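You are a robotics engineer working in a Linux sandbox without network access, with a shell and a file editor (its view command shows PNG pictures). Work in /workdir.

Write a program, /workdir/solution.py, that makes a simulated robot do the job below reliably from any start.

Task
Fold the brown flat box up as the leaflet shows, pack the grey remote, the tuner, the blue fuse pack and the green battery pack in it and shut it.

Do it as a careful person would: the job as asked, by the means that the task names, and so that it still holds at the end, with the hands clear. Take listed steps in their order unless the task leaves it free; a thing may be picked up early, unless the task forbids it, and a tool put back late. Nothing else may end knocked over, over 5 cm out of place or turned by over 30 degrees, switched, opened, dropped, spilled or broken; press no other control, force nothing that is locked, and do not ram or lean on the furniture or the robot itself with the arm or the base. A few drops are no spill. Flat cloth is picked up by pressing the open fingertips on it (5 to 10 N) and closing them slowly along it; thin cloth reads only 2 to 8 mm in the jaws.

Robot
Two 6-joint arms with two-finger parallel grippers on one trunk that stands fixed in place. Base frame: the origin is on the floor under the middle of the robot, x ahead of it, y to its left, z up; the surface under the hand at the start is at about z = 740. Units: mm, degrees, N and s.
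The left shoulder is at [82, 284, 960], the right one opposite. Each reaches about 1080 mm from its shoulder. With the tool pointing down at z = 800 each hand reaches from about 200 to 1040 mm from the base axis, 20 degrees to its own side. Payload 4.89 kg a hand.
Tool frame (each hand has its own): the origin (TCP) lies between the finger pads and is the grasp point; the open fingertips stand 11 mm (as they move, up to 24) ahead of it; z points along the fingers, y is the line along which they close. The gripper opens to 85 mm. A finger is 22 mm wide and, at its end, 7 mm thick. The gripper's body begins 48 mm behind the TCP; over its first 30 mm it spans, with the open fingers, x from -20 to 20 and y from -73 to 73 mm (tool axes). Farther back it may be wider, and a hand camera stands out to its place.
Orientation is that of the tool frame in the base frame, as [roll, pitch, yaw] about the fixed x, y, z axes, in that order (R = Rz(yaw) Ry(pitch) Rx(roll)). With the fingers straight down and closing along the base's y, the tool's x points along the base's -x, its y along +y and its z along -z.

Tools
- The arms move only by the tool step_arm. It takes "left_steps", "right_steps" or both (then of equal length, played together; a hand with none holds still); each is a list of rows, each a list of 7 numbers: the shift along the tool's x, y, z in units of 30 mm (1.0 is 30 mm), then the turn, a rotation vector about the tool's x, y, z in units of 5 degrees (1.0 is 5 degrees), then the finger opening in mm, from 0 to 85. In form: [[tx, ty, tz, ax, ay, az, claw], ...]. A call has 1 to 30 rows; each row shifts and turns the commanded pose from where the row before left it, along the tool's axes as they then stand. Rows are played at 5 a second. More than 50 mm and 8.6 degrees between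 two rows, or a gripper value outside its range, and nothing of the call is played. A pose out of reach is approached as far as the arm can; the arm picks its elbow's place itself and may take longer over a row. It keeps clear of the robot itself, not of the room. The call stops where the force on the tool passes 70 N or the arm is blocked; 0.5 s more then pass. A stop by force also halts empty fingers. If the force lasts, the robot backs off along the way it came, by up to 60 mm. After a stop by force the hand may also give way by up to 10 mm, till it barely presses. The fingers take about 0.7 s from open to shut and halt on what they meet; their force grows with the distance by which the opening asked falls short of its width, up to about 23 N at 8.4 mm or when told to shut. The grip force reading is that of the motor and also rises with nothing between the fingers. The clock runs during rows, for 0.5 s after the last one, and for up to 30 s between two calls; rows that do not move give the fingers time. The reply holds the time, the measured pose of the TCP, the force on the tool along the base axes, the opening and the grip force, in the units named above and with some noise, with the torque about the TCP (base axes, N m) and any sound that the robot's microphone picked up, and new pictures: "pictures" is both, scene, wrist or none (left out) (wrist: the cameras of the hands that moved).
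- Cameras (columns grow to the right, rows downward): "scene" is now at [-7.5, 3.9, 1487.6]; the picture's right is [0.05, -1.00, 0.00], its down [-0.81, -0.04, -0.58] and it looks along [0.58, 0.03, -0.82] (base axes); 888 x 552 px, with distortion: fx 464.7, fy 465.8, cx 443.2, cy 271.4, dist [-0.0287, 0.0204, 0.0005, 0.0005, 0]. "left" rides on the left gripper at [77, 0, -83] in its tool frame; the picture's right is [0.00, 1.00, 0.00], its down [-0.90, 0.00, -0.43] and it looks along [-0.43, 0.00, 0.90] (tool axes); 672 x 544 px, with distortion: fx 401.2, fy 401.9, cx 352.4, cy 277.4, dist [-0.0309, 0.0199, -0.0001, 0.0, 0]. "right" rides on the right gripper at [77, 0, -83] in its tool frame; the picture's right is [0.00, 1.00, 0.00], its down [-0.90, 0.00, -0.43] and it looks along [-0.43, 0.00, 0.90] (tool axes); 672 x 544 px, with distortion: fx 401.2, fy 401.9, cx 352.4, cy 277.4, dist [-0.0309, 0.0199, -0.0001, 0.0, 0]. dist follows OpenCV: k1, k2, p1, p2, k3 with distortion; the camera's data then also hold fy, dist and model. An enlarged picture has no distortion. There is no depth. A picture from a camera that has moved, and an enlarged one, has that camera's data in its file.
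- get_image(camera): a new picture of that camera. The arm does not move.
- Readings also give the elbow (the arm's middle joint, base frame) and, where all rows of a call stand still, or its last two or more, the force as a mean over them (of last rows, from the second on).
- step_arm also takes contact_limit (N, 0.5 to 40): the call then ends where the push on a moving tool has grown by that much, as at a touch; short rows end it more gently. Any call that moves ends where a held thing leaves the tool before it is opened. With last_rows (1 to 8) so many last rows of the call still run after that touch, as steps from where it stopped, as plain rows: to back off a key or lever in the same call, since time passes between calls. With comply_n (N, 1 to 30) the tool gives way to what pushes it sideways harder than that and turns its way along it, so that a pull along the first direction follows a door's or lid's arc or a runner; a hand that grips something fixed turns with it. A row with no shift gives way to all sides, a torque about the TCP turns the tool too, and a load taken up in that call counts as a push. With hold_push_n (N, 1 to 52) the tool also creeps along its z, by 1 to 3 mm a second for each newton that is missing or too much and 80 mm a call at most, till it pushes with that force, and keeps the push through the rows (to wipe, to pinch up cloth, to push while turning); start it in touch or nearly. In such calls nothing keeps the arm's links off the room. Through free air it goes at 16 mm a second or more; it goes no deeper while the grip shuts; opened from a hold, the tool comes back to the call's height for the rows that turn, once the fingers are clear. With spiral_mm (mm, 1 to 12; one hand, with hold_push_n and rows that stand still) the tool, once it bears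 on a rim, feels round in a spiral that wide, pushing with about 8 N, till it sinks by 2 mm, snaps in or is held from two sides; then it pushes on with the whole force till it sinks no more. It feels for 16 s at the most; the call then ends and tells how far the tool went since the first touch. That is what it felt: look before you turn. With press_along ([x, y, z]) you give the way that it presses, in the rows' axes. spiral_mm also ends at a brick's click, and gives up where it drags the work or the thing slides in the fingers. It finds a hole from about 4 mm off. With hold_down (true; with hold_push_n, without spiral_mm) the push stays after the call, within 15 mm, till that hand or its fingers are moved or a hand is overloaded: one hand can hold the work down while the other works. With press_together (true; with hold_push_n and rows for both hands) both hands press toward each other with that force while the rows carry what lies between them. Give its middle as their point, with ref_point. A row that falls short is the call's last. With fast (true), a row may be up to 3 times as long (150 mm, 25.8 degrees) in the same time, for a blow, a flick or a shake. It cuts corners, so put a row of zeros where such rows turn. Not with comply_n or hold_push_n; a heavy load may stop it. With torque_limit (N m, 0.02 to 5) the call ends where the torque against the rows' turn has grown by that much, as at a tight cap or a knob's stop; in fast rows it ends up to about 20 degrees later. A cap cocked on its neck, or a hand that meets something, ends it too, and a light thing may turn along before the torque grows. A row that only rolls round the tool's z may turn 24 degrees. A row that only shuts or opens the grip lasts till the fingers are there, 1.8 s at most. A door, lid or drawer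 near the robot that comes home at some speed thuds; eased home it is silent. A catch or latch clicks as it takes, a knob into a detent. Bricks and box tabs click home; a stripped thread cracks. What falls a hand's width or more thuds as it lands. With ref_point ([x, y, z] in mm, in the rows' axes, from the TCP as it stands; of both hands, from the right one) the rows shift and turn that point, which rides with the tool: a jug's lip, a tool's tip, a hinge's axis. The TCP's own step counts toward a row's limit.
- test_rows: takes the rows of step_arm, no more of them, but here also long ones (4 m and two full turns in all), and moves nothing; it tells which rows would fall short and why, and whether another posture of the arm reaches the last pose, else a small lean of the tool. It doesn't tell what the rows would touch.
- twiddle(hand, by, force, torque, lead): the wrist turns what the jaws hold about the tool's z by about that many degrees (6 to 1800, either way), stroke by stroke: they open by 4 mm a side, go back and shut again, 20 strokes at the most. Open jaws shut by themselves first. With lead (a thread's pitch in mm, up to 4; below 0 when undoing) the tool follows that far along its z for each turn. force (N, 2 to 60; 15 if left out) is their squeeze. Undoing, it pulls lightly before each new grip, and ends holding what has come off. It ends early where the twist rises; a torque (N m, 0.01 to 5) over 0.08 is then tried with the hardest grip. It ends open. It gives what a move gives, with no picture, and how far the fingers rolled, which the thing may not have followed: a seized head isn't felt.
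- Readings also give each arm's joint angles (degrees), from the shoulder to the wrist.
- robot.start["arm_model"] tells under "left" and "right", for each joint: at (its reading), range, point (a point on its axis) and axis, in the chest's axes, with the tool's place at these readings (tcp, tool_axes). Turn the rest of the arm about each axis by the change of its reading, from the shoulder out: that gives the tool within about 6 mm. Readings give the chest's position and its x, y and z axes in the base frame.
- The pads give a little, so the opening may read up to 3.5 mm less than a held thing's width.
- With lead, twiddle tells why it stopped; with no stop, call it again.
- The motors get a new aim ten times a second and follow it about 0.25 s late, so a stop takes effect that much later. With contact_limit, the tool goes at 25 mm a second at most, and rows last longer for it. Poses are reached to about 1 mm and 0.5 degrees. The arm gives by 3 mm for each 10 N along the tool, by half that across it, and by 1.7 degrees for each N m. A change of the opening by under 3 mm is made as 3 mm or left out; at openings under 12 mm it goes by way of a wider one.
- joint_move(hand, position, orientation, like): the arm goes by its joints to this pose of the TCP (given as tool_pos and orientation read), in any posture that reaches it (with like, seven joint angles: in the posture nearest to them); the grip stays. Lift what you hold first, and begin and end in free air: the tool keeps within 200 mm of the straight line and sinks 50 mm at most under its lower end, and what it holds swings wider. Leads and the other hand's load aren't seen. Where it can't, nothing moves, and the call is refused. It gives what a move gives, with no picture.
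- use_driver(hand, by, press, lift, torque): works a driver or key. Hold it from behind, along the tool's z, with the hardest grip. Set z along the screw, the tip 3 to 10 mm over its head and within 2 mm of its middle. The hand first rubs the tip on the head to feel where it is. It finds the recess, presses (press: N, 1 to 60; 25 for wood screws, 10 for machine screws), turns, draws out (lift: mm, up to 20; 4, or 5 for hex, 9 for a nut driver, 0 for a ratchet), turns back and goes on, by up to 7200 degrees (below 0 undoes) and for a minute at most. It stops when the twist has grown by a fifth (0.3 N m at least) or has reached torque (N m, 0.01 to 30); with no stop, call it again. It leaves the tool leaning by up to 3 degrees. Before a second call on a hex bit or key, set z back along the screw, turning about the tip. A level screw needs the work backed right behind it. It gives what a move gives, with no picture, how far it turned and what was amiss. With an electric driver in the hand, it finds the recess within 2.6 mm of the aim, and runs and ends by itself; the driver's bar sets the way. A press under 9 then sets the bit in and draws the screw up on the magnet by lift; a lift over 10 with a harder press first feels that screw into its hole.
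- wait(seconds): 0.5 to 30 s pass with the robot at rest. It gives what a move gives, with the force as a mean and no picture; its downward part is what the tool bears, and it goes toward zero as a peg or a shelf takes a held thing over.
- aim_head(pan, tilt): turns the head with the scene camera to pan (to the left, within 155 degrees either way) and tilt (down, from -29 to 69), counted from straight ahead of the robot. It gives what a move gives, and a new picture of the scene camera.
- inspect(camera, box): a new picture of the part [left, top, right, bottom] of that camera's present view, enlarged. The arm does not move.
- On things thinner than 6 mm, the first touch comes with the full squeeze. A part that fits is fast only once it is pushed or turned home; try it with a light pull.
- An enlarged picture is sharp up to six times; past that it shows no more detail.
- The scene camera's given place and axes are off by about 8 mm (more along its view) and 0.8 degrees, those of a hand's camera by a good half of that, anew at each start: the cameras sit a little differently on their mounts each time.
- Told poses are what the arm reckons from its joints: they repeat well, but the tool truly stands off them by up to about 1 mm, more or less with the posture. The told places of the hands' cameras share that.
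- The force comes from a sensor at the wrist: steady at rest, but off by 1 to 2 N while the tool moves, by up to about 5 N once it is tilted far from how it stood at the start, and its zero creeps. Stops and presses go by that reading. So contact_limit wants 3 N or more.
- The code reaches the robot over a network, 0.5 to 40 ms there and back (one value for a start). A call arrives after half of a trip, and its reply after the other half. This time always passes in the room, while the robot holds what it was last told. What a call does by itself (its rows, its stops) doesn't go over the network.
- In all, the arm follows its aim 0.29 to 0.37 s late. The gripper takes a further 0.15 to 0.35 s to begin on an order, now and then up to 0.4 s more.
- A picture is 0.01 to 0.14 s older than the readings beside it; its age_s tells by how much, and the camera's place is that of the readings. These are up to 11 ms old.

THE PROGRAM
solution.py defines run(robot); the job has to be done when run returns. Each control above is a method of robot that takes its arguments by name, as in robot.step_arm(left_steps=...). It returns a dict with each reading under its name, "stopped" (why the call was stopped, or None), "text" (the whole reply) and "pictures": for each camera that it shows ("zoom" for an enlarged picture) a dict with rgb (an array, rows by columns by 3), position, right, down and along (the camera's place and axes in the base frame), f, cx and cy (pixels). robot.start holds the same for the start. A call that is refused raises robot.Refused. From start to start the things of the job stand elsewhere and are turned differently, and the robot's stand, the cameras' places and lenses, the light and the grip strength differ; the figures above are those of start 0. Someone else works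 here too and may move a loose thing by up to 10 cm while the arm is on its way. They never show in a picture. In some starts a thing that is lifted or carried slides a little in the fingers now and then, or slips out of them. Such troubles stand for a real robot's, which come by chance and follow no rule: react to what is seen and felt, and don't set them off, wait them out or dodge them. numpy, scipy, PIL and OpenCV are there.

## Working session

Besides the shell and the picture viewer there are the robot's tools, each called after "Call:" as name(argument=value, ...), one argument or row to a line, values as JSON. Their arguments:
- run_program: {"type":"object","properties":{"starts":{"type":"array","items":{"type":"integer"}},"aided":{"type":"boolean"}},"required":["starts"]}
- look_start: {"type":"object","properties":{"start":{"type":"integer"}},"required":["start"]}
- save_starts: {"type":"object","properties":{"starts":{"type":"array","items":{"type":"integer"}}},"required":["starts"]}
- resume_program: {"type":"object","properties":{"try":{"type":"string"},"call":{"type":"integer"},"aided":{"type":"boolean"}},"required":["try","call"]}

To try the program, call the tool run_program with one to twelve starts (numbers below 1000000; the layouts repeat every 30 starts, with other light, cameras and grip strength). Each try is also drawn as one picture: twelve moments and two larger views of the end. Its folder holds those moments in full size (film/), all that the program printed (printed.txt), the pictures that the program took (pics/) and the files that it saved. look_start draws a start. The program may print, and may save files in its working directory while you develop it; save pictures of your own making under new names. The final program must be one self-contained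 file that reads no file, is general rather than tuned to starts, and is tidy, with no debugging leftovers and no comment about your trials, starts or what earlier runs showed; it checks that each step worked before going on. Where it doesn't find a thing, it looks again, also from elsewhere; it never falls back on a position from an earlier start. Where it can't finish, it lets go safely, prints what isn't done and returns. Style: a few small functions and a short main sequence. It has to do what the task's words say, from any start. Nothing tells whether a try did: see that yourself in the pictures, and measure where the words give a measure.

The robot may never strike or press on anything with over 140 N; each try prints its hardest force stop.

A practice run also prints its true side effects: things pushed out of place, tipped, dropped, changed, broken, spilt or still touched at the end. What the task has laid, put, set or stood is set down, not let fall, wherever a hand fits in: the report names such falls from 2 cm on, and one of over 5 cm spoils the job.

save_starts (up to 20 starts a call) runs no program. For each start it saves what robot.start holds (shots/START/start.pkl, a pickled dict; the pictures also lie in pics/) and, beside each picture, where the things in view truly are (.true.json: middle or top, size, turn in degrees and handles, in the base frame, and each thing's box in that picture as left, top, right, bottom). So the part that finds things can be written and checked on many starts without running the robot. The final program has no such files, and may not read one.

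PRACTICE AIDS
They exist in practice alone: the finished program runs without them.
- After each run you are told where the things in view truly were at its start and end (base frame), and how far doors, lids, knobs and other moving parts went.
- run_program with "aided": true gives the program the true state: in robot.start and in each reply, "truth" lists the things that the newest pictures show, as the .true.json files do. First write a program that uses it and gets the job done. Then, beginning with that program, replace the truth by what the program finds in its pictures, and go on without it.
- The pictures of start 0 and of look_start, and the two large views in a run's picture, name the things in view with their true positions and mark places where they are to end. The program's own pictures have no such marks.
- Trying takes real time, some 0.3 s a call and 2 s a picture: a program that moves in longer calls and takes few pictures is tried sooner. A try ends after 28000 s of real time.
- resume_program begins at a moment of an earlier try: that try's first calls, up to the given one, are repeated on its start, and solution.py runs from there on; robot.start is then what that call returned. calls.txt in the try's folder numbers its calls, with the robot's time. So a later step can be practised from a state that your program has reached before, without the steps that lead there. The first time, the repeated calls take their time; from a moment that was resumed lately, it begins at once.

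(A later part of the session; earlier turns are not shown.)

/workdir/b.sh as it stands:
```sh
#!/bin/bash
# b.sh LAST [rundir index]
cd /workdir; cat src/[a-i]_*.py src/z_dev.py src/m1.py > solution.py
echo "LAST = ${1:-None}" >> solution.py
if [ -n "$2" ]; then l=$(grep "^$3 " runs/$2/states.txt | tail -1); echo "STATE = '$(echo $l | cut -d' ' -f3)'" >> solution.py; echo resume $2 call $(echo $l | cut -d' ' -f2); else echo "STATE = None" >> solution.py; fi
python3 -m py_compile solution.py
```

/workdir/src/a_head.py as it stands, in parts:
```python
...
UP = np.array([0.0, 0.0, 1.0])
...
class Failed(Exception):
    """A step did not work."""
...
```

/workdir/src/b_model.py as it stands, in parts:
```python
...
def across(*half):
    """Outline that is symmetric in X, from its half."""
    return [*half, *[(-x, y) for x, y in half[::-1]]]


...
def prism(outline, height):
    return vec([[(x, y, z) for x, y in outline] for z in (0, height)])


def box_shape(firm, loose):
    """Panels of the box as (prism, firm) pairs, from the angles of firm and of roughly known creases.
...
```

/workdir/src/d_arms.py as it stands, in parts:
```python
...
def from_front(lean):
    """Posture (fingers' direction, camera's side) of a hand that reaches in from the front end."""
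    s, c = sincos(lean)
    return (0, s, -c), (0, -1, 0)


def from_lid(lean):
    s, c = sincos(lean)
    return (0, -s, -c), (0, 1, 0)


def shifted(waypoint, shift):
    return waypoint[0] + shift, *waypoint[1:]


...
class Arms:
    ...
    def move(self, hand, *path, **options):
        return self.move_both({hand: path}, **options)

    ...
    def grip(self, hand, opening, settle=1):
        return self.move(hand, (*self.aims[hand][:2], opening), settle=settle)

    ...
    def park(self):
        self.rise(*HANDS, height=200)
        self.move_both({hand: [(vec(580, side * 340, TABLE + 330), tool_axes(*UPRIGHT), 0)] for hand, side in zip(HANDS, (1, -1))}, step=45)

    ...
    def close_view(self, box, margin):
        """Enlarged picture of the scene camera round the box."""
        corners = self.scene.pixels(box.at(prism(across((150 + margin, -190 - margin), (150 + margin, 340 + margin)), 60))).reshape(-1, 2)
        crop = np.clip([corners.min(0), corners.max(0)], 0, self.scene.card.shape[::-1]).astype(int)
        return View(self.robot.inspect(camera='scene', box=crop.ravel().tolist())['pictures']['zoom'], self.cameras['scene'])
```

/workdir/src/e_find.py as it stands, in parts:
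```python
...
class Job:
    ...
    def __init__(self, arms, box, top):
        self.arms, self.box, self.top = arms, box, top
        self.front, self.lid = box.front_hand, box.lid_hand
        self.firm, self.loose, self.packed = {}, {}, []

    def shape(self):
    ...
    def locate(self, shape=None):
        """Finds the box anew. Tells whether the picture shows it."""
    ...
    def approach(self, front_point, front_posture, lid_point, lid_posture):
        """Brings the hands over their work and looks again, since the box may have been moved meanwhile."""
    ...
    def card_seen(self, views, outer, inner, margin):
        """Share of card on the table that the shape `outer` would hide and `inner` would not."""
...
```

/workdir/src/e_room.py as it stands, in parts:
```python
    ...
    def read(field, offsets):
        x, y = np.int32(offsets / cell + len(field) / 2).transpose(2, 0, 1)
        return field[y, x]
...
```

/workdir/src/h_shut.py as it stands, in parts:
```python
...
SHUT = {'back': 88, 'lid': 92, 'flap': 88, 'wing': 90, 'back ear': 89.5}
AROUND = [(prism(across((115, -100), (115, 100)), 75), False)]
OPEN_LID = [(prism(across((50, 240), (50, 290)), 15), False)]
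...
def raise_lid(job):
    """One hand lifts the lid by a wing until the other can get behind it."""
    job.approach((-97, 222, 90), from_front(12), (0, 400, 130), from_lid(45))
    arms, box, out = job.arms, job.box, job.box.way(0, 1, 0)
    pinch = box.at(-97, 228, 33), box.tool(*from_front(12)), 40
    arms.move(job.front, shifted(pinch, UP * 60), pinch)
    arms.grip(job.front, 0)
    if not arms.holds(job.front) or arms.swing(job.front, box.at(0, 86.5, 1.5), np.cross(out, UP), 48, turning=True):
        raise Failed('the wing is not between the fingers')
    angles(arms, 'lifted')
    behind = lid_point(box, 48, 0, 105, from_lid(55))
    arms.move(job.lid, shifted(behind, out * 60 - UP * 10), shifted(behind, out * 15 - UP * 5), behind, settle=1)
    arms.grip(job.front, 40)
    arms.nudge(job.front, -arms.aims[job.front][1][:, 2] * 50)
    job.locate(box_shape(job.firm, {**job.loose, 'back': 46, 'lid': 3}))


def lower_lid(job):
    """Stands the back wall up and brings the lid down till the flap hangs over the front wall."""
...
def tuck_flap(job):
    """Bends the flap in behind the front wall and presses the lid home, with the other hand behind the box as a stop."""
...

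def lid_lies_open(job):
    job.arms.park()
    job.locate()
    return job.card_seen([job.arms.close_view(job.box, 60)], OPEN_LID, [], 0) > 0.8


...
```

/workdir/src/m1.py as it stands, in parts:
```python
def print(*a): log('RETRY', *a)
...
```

View /workdir/runs/051_start18/film.png

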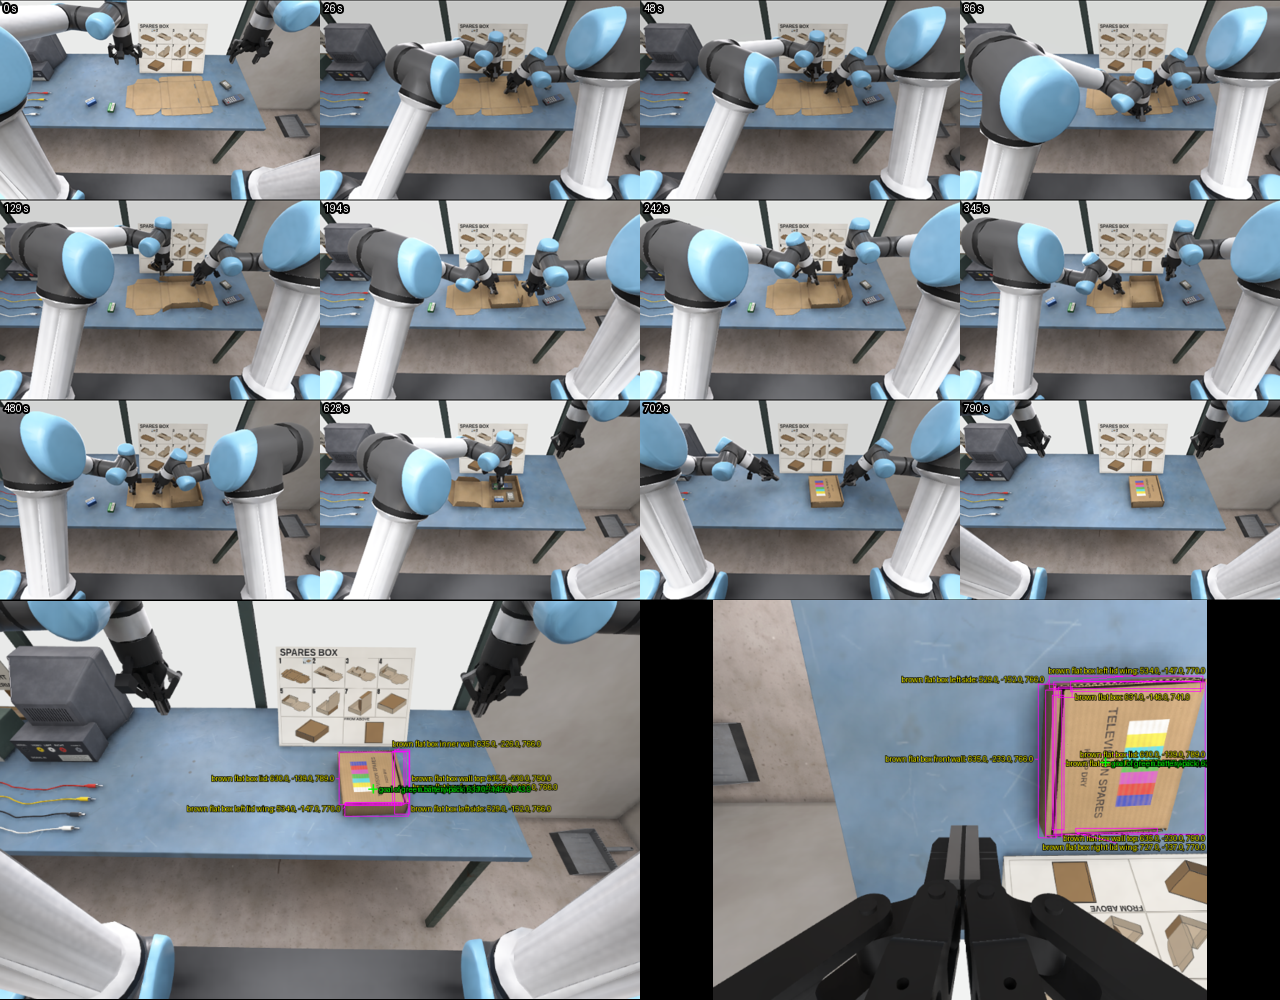

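```bash
cd /workdir && cat src/c_vision.py src/b_model.py; sed -n '/^15 shut/,$p' runs/051_start18/log.txt | grep -E 'card|seen' | cut -c1-120; sed -n '/^15 shut/,$p' runs/051_start20/log.txt | cut -c1-200 | head -5; ls runs/051_start18/pics | tail -4
```

```text
# ---------------------------------------------------------------- seeing

class Camera:
    """What is learnt of a camera: its turn and shift on its mount, and the table's colour in its pictures."""

    def __init__(self):
        self.error, self.table = np.zeros(6), None


class View:
    """A picture. Its colours are logarithmic warmth, greenness and brightness, counted from the table's."""

    def __init__(self, picture, camera):
        self.picture, self.camera, self.table = picture, camera, camera.table
        red, green, blue = np.log(cv2.GaussianBlur(picture['rgb'].astype(np.float32), (0, 0), 0.7) + 6).transpose(2, 0, 1)
        colour = np.dstack([red - blue, green - (red + blue) / 2, (red + green + blue) / 3])
        if self.table is None:
            seen = self.sample(colour, table_grid(WORKPLACE, 450, 6))
            self.table = np.median(seen[np.abs(seen[..., 0] - np.nanpercentile(seen[..., 0], 12)) < 0.08], 0)
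        self.colour = colour - self.table
        self.card = np.clip((self.colour[..., 0] + 0.02) / 0.68, 0, 1)   # 0 for the blue table, 1 for brown card

    def pose(self):
        axes, error = np.column_stack([self.picture[k] for k in ('right', 'down', 'along')]), self.camera.error
        return axes @ Rotation.from_rotvec(error[:3]).as_matrix(), self.picture['position'] + axes @ error[3:]

    def pixels(self, points):
        axes, place = self.pose()
        seen = (points - place) @ axes
        x, y = (seen[..., i] / np.maximum(seen[..., 2], 1) for i in (0, 1))
        k1, k2, p1, p2, k3 = self.picture.get('dist', np.zeros(5))
        r = np.minimum(x * x + y * y, 3)
        radial = 1 + r * (k1 + r * (k2 + r * k3))
        x, y = x * radial + 2 * p1 * x * y + p2 * (r + 2 * x * x), y * radial + p1 * (r + 2 * y * y) + 2 * p2 * x * y
        f = self.picture['f']
        return np.stack([self.picture['cx'] + f * x, self.picture['cy'] + self.picture.get('fy', f) * y], -1)

    def shadow(self, points):
        """The places on the table that these points hide."""
        place = self.pose()[1]
        return place + (points - place) * ((TABLE - place[2]) / (points[..., 2:] - place[2]))

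    def sample(self, image, points):
        where = self.pixels(points).astype(np.float32)
        return cv2.remap(image, where[..., 0], where[..., 1], cv2.INTER_LINEAR, borderValue=(np.nan,) * 4)


def table_grid(centre, half, cell):
    steps = np.arange(-int(half / cell), int(half / cell) + 1) * cell
    x, y = np.meshgrid(centre[0] + steps, centre[1] + steps)
    return np.dstack([x, y, np.full(x.shape, TABLE)])


def silhouette(view, frame, shape, centre, half, cell):
    """Mask of the table places that the shape hides, on the grid of table_grid."""
    n = int(half / cell)
    mask = np.zeros((2 * n + 1, 2 * n + 1), np.uint8)
    for solid, _ in shape:
        corners = (view.shadow(frame.at(solid.reshape(-1, 3))) - centre)[:, :2] / cell + n
        cv2.fillConvexPoly(mask, cv2.convexHull(np.int32(corners * 16)), 1, shift=4)
    return mask


def grown(mask, cells):
    return cv2.dilate(mask, cv2.getStructuringElement(cv2.MORPH_ELLIPSE, (2 * cells + 1,) * 2))


def within(hull, points, margin=0):
    """Which points lie in a convex outline, at least `margin` from its rim."""
    return (points[..., :2] @ hull.equations[:, :2].T + hull.equations[:, 2]).max(-1) < -margin


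def search(view, evidence, shape, centre, radius, yaws, cell, allowed=lambda places: True):
    """Best place of a shape near `centre`: much evidence inside its silhouette, little round it."""
    centre = vec(*centre[:2], TABLE)
    size = max(np.linalg.norm(solid, axis=2).max() + solid[..., 2].max() for solid, _ in shape) // cell * cell + 6 * cell
    flat = view.sample(evidence, table_grid(centre, radius // cell * cell + size, cell))
    flat[np.isnan(flat)] = np.nanmedian(np.append(flat, 0))
    best, mask = (-np.inf, None), allowed(table_grid(centre, radius, cell))
    for yaw in yaws:
        inside = silhouette(view, Frame(*centre[:2], yaw), shape, centre, size, cell)
        ring = grown(inside, 4) - inside
        scores = cv2.matchTemplate(flat, np.float32(inside / inside.sum() - ring / ring.sum()), cv2.TM_CCORR)
        _, score, _, cells = cv2.minMaxLoc(scores * mask)
        if score > best[0]:
            best = score, Frame(*(centre[:2] + (vec(cells) - radius // cell) * cell), yaw)
    return best


def outline(view, frame, shape):
    """Points of firm edges that lie on the silhouette, their places on the table and the normals there."""
    points, ways = [], []
    for a, b in [edge for solid, firm in shape if firm for face in solid for edge in zip(face, np.roll(face, 1, 0))]:
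        count = int(np.linalg.norm(b - a) / 4)
        points += [a + (b - a) * (i + 1) / (count + 1) for i in range(count)]
        ways += [unit(b - a)] * count
    points, ways = vec(points), vec(ways)
    places = view.shadow(frame.at(points))
    normals = np.cross(view.shadow(frame.at(points + ways)) - places, UP)
    normals /= np.linalg.norm(normals, axis=1, keepdims=True)
    hulls = [ConvexHull(view.shadow(frame.at(solid.reshape(-1, 3)))[:, :2]) for solid, _ in shape]

    def hidden(offset):
        return np.any([within(hull, places + normals * offset) for hull in hulls], 0)
    normals[hidden(0.05)] *= -1
    keep = ~hidden(0.05) & ~hidden(2.5) & ~hidden(5)
    return points[keep], places[keep], normals[keep]


def edge_marks(view, evidence, frame, shape, reach):
    """Where the picture shows the outline: model points, pixels, and mm across the edge for each pixel."""
    points, places, normals = outline(view, frame, shape)
    offsets = np.arange(-reach - 4, reach + 4.1, 0.5)
    profiles = np.nan_to_num(view.sample(evidence, places[:, None] + normals[:, None] * offsets[:, None]), nan=0.5)
    means = np.lib.stride_tricks.sliding_window_view(profiles, 8, 1).mean(2)
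    inside, outside = means[:, :-9], means[:, 9:]
    rows, best = np.arange(len(points)), np.argmax(inside - outside, 1)
    good = (inside[rows, best] > 0.65) & (outside[rows, best] < 0.3)
    found = places + normals * offsets[best + 8, None]
    pixels = view.pixels(found)
    along, over = view.pixels(found + np.cross(normals, UP)) - pixels, view.pixels(found + normals) - pixels
    normal = along[:, ::-1] * (1, -1)
    normal /= (normal * over).sum(1, keepdims=True)
    return points[good], pixels[good], normal[good]


def misfit(view, frame, marks):
    points, pixels, normal = marks
    return ((view.pixels(frame.at(points)) - pixels) * normal).sum(1)


def refine(view, evidence, shape, frame, reaches):
    """Fits the place to the edges. Returns it with the share of the outline that agrees."""
    for reach in reaches:
        marks, start = edge_marks(view, evidence, frame, shape, reach), frame.place
        frame = Frame(*least_squares(lambda place: np.append(misfit(view, Frame(*place), marks), (place - start) * 0.05),
                                     start, loss='cauchy', f_scale=max(0.6, reach / 5)).x)
    return frame, np.sum(np.abs(misfit(view, frame, marks)) < 1.5) / len(outline(view, frame, shape)[0])


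def unlike_table(view):
    """From 0 to 1, how much each pixel differs from the bare table near it."""
    shade = 0
    for _ in range(3):
        unlike = np.clip(np.linalg.norm((view.colour - shade) / np.float32((0.13, 0.09, 0.6)), axis=2) - 0.5, 0, 1)
        bare = np.float32(unlike < 0.4)[..., None]
        shade = cv2.blur(view.colour * bare, (121, 121)) / (cv2.blur(bare, (121, 121))[..., None] + 0.05)
    return unlike


# ---------------------------------------------------------------- shapes

def across(*half):
    """Outline that is symmetric in X, from its half."""
    return [*half, *[(-x, y) for x, y in half[::-1]]]


# name: (parent, point of the crease, direction away from the crease, outline on the flat blank)
MIDDLE_PANELS = {
    'base': (None, (0, 0), (0, 1), across((101.5, -86.5), (101.5, 86.5))),
    'front': ('base', (0, -86.5), (0, -1), across((101.5, -86.5), (101.5, -134.6))),
    'wall top': ('front', (0, -134.6), (0, -1), across((97.5, -134.6), (97.5, -141.5))),
    'inner wall': ('wall top', (0, -141.5), (0, -1), across((97, -141.5), (95, -186))),
    'back': ('base', (0, 86.5), (0, 1), across((101.5, 86.5), (101.5, 134.6))),
    'lid': ('back', (0, 134.6), (0, 1), across((97, 134.6), (97, 297.6))),
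    'flap': ('lid', (0, 297.6), (0, 1), across((91.5, 297.6), (80, 336.8))),
}
PAIRED_PANELS = {
    'side': ('base', (101.5, 0), (1, 0), [(101.5, -83.2), (149.6, -83.2), (149.6, 83.2), (101.5, 83.2)]),
    'front ear': ('side', (0, -83.2), (0, -1),
                  [(102.7, -83.2), (148.2, -83.2), (148.2, -122), (139, -141.6), (102.7, -141.6)]),
    'back ear': ('side', (0, 83.2), (0, 1),
                 [(102.7, 83.2), (148.2, 83.2), (148.2, 115.5), (138, 137.2), (102.7, 137.2)]),
    'wing': ('lid', (97, 0), (1, 0),
             [(97, 139.5), (108, 142.5), (117, 150.5), (126, 162), (137.5, 183), (137.5, 276), (97, 292)]),
}


def prism(outline, height):
    return vec([[(x, y, z) for x, y in outline] for z in (0, height)])


def box_shape(firm, loose):
    """Panels of the box as (prism, firm) pairs, from the angles of firm and of roughly known creases.

    A crease goes by its panel's name, or by (name, sign of X) for one of a pair.
    """
    angles, shape = {**firm, **loose}, []
    for sign in (1, -1):
        frames = {None: (np.eye(3), np.zeros(3), True)}
        for name, (parent, crease, out, outline) in {**MIDDLE_PANELS, **PAIRED_PANELS}.items():
            key = (name, sign) if (name, sign) in angles else name
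            fold, crease = turn(np.cross((*out, 0), UP), angles.get(key, 0)), vec(*crease, 1.5)
            axes, shift, known = frames[parent]
            frames[name] = axes, shift, known = axes @ fold, shift + axes @ (crease - fold @ crease), known and key not in loose
            if sign > 0 or name in PAIRED_PANELS:
                shape.append(((prism(outline, 3) @ axes.T + shift) * (sign, 1, 1), known))
    return shape


FLAT = box_shape({}, {})


   seen #399 [ 628.7 -141.6    2.4] err [-1.3  2.4  0.4] share 0.66 0.66 score 0.61 bawa=6 Lbaea=97 Lfrea=90 Lliwi=93 Ls
   seen #406 [ 629.6 -141.8    3. ] err [-1.4  2.2 -0. ] share 0.6 0.6 score 0.48 bawa=46 Lbaea=97 Lfrea=90 Lliwi=90 Lsi
   seen #424 [ 629.4 -143.     2.7] err [-1.6  2.  -0.3] share 0.98 0.99 score 0.87 frwa=89 inwa=90 Lfrea=90 Lliwi=90 Ls
   card 3990 0.03
   seen #430 [ 629.3 -142.5    2.9] err [-1.7  2.5 -0.1] share 0.99 0.99 score 0.49 frwa=89 inwa=90 Lfrea=90 Lliwi=90 Ls
   card 1571 0.0
   seen #433 [ 629.3 -142.6    2.9] err [-1.7  2.4 -0.1] share 0.99 0.99 score 0.49 frwa=89 inwa=90 Lfrea=90 Lliwi=90 Ls
   seen #449 [ 629.4 -143.9    2.8] err [-1.6  2.1 -0.2] share 0.99 0.99 score 0.87 frwa=89 inwa=90 Lfrea=90 Lliwi=90 Ls
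   card 3998 0.02
   seen #455 [ 629.2 -143.4    3.1] err [-1.8  2.6  0.1] share 0.99 0.99 score 0.49 frwa=89 inwa=90 Lfrea=90 Lliwi=90 Ls
   card 1576 0.0
   seen #458 [ 629.3 -143.5    3.1] err [-1.7  2.5  0.1] share 0.99 0.99 score 0.48 frwa=89 inwa=90 Lfrea=90 Lliwi=90 Ls
   seen #475 [ 629.6 -144.7    2.9] err [-1.4  1.3 -0.1] share 0.99 0.99 score 0.87 frwa=89 inwa=90 Lfrea=90 Lliwi=90 Ls
   card 4002 0.02
15 shut #388 t=641.4
   seen #390 [ 582.5 -152.9   19.3] err [-1.5  0.1 -0.7] share 0.46 0.46 score 0.41 bawa=6 Lbaea=96 Lfrea=90 Lliwi=94 Lsi=90 lifl=50 Rbaea=95 Rliwi=94 Rsi=90
RETRY Trying again: the wing is not between the fingers.
   seen #396 [ 591.5 -153.5   13.5] err [-1.5  0.5 -0.5] share 0.49 0.49 score 0.41 bawa=2 Lbaea=96 Lfrea=90 Lliwi=94 Lsi=90 li=-1 lifl=50 Rbaea=95 Rliwi=94 Rsi=90
   lifted #399 R [-1.5 -0.4 -0.8] L [ 0.   0.7 -0.2] gaps 2.7 0.0 bawa=45 Lbaea=96 Lfrea=90 Lliwi=90 Lsi=90 li=3 lifl=50 Rbaea=95 Rliwi=94 wato=92 [593.0, -154.0, 743.0] 14.0 0
526_zoom.json
526_zoom.png
527_zoom.json
527_zoom.png
```

```bash
cd /workdir && python3 -c "
import cv2
a=cv2.imread('runs/051_start18/pics/527_zoom.png'); print(a.shape)
" ; ls runs/051_start18/pics | tail -12 | tr '\n' ' '; grep -h '^ *card ' runs/0{46,49,51}_*/log.txt | awk '$2>3000 && $2<4600{print $3}' | sort | uniq -c
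```

```text
(549, 888, 3)
500_zoom.json 500_zoom.png 505_zoom.json 505_zoom.png 506_zoom.json 506_zoom.png 508_zoom.json 508_zoom.png 526_zoom.json 526_zoom.png 527_zoom.json 527_zoom.png      21 0.0
      2 0.02
      1 0.03
      1 0.07
      1 0.09
      2 0.1
      2 0.11
```

View /workdir/runs/051_start18/pics/526_zoom.png

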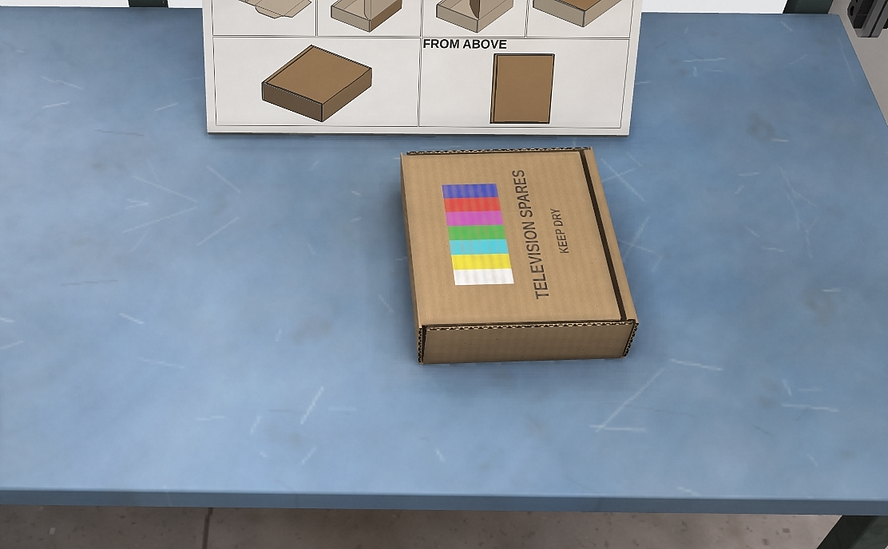

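```bash
cd /workdir && python3 - <<'E'
p='src/h_shut.py'; s=open(p).read()
s=s.replace("AROUND = [(prism(across((115, -100), (115, 100)), 75), False)]","AROUND = [(prism(across((115, -100), (115, 50)), 75), False)]")
s=s.replace("""    arms.move(job.front, shifted(pinch, UP * 60), pinch)
""","""    arms.grip(job.front, 40, settle=2)
    arms.move(job.front, shifted(pinch, UP * 60), pinch, step=15, settle=1)
""")
old=s[s.index("def lid_lies_open"):]
new='''def clear_view(job):
    job.arms.park()
    return job.arms.close_view(job.box, 60)


def shut(job):
    """Shuts the lid, and checks that no more card shows round the box than before (the leaflet has brown in it)."""
    view = clear_view(job)
    job.locate()
    if 'lid' not in job.loose or job.card_seen([view], OPEN_LID, [], 0) > 0.8:
        job.loose = {key: angle for key, angle in job.loose.items() if key not in ('back', 'lid')}
        job.view_while_open = view
        raise_lid(job)
    else:
        job.approach((0, -130, 130), from_front(29), (0, 260, 130), from_lid(45))
    job.loose.update({'back': 45, 'lid': 30})
    lower_lid(job)
    tuck_flap(job)
    view, closed = clear_view(job), box_shape({**job.firm, **SHUT}, {})
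    found = job.locate(closed)
    before, after = (job.card_seen([picture], AROUND, closed, 6) for picture in (job.view_while_open, view))
    if not found or after > before + 0.03:
        raise Failed('the lid has not stayed shut')
'''
s=s.replace(old,new); open(p,'w').write(s)
p='src/e_find.py'; s=open(p).read()
s=s.replace("        self.firm, self.loose, self.packed = {}, {}, []\n","        self.firm, self.loose, self.packed, self.view_while_open = {}, {}, [], None\n")
open(p,'w').write(s)
E
./b.sh; cat src/a_head.py
```

```text
"""Folds the flat mailer box as its leaflet shows, packs four things into it and shuts it.

Box frame (mm): origin under the middle of the base, X away from the robot, Y toward the lid.
One hand works from the front end of the box, the other from the lid end.
"""
from contextlib import suppress

import cv2
import numpy as np
from scipy.optimize import least_squares
from scipy.spatial import ConvexHull
from scipy.spatial.transform import Rotation

TABLE = 740.0
WORKPLACE = (650, 0)   # middle of what both hands reach
UP = np.array([0.0, 0.0, 1.0])
HANDS = ('left', 'right')
TIP = 23.6   # shut fingertips ahead of the TCP


class Failed(Exception):
    """A step did not work."""


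def vec(*values):
    return np.array(values if len(values) > 1 else values[0], float)


def unit(v):
    return vec(v) / np.linalg.norm(v)


def sincos(degrees):
    return np.sin(np.radians(degrees)), np.cos(np.radians(degrees))


def turn(axis, degrees):
    return Rotation.from_rotvec(unit(axis) * np.radians(degrees)).as_matrix()


def tool_axes(z, x):
    """Orientation with the fingers along z and the camera on the side x."""
    z, x = unit(z), vec(x)
    x = unit(x - z * (x @ z))
    return np.column_stack([x, np.cross(z, x), z])


class Frame:
    """A thing's place on the table. Things are symmetric, so X is mirrored to point ahead."""

    def __init__(self, x, y, yaw):
        self.place = vec(x, y, yaw)
        self.origin = vec(x, y, TABLE)
        mirrored = sincos(yaw)[1] < 0
        self.axes = turn(UP, yaw) * vec(-1 if mirrored else 1, 1, 1)
        self.front_hand, self.lid_hand = HANDS if mirrored else HANDS[::-1]

    def at(self, *point):
        return self.origin + self.way(*point)

    def way(self, *direction):
        return vec(*direction) @ self.axes.T

    def local(self, point):
        return (point - self.origin) @ self.axes

    def tool(self, z, x):
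        return tool_axes(self.way(z), self.way(x))

    def tip(self, point, posture):
        """Waypoint (TCP, axes, opening) with the middle of the shut fingertips at `point`."""
        axes = self.tool(*posture)
        return self.at(point) - axes[:, 2] * TIP, axes, 0

    def against(self, point, normal, posture):
        """Waypoint with the rim of the shut fingertips on a face at `point`."""
        rim = np.abs(self.way(normal) @ self.tool(*posture)) @ (11, 7, 0)
        return self.tip(point + vec(normal) * rim, posture)
```

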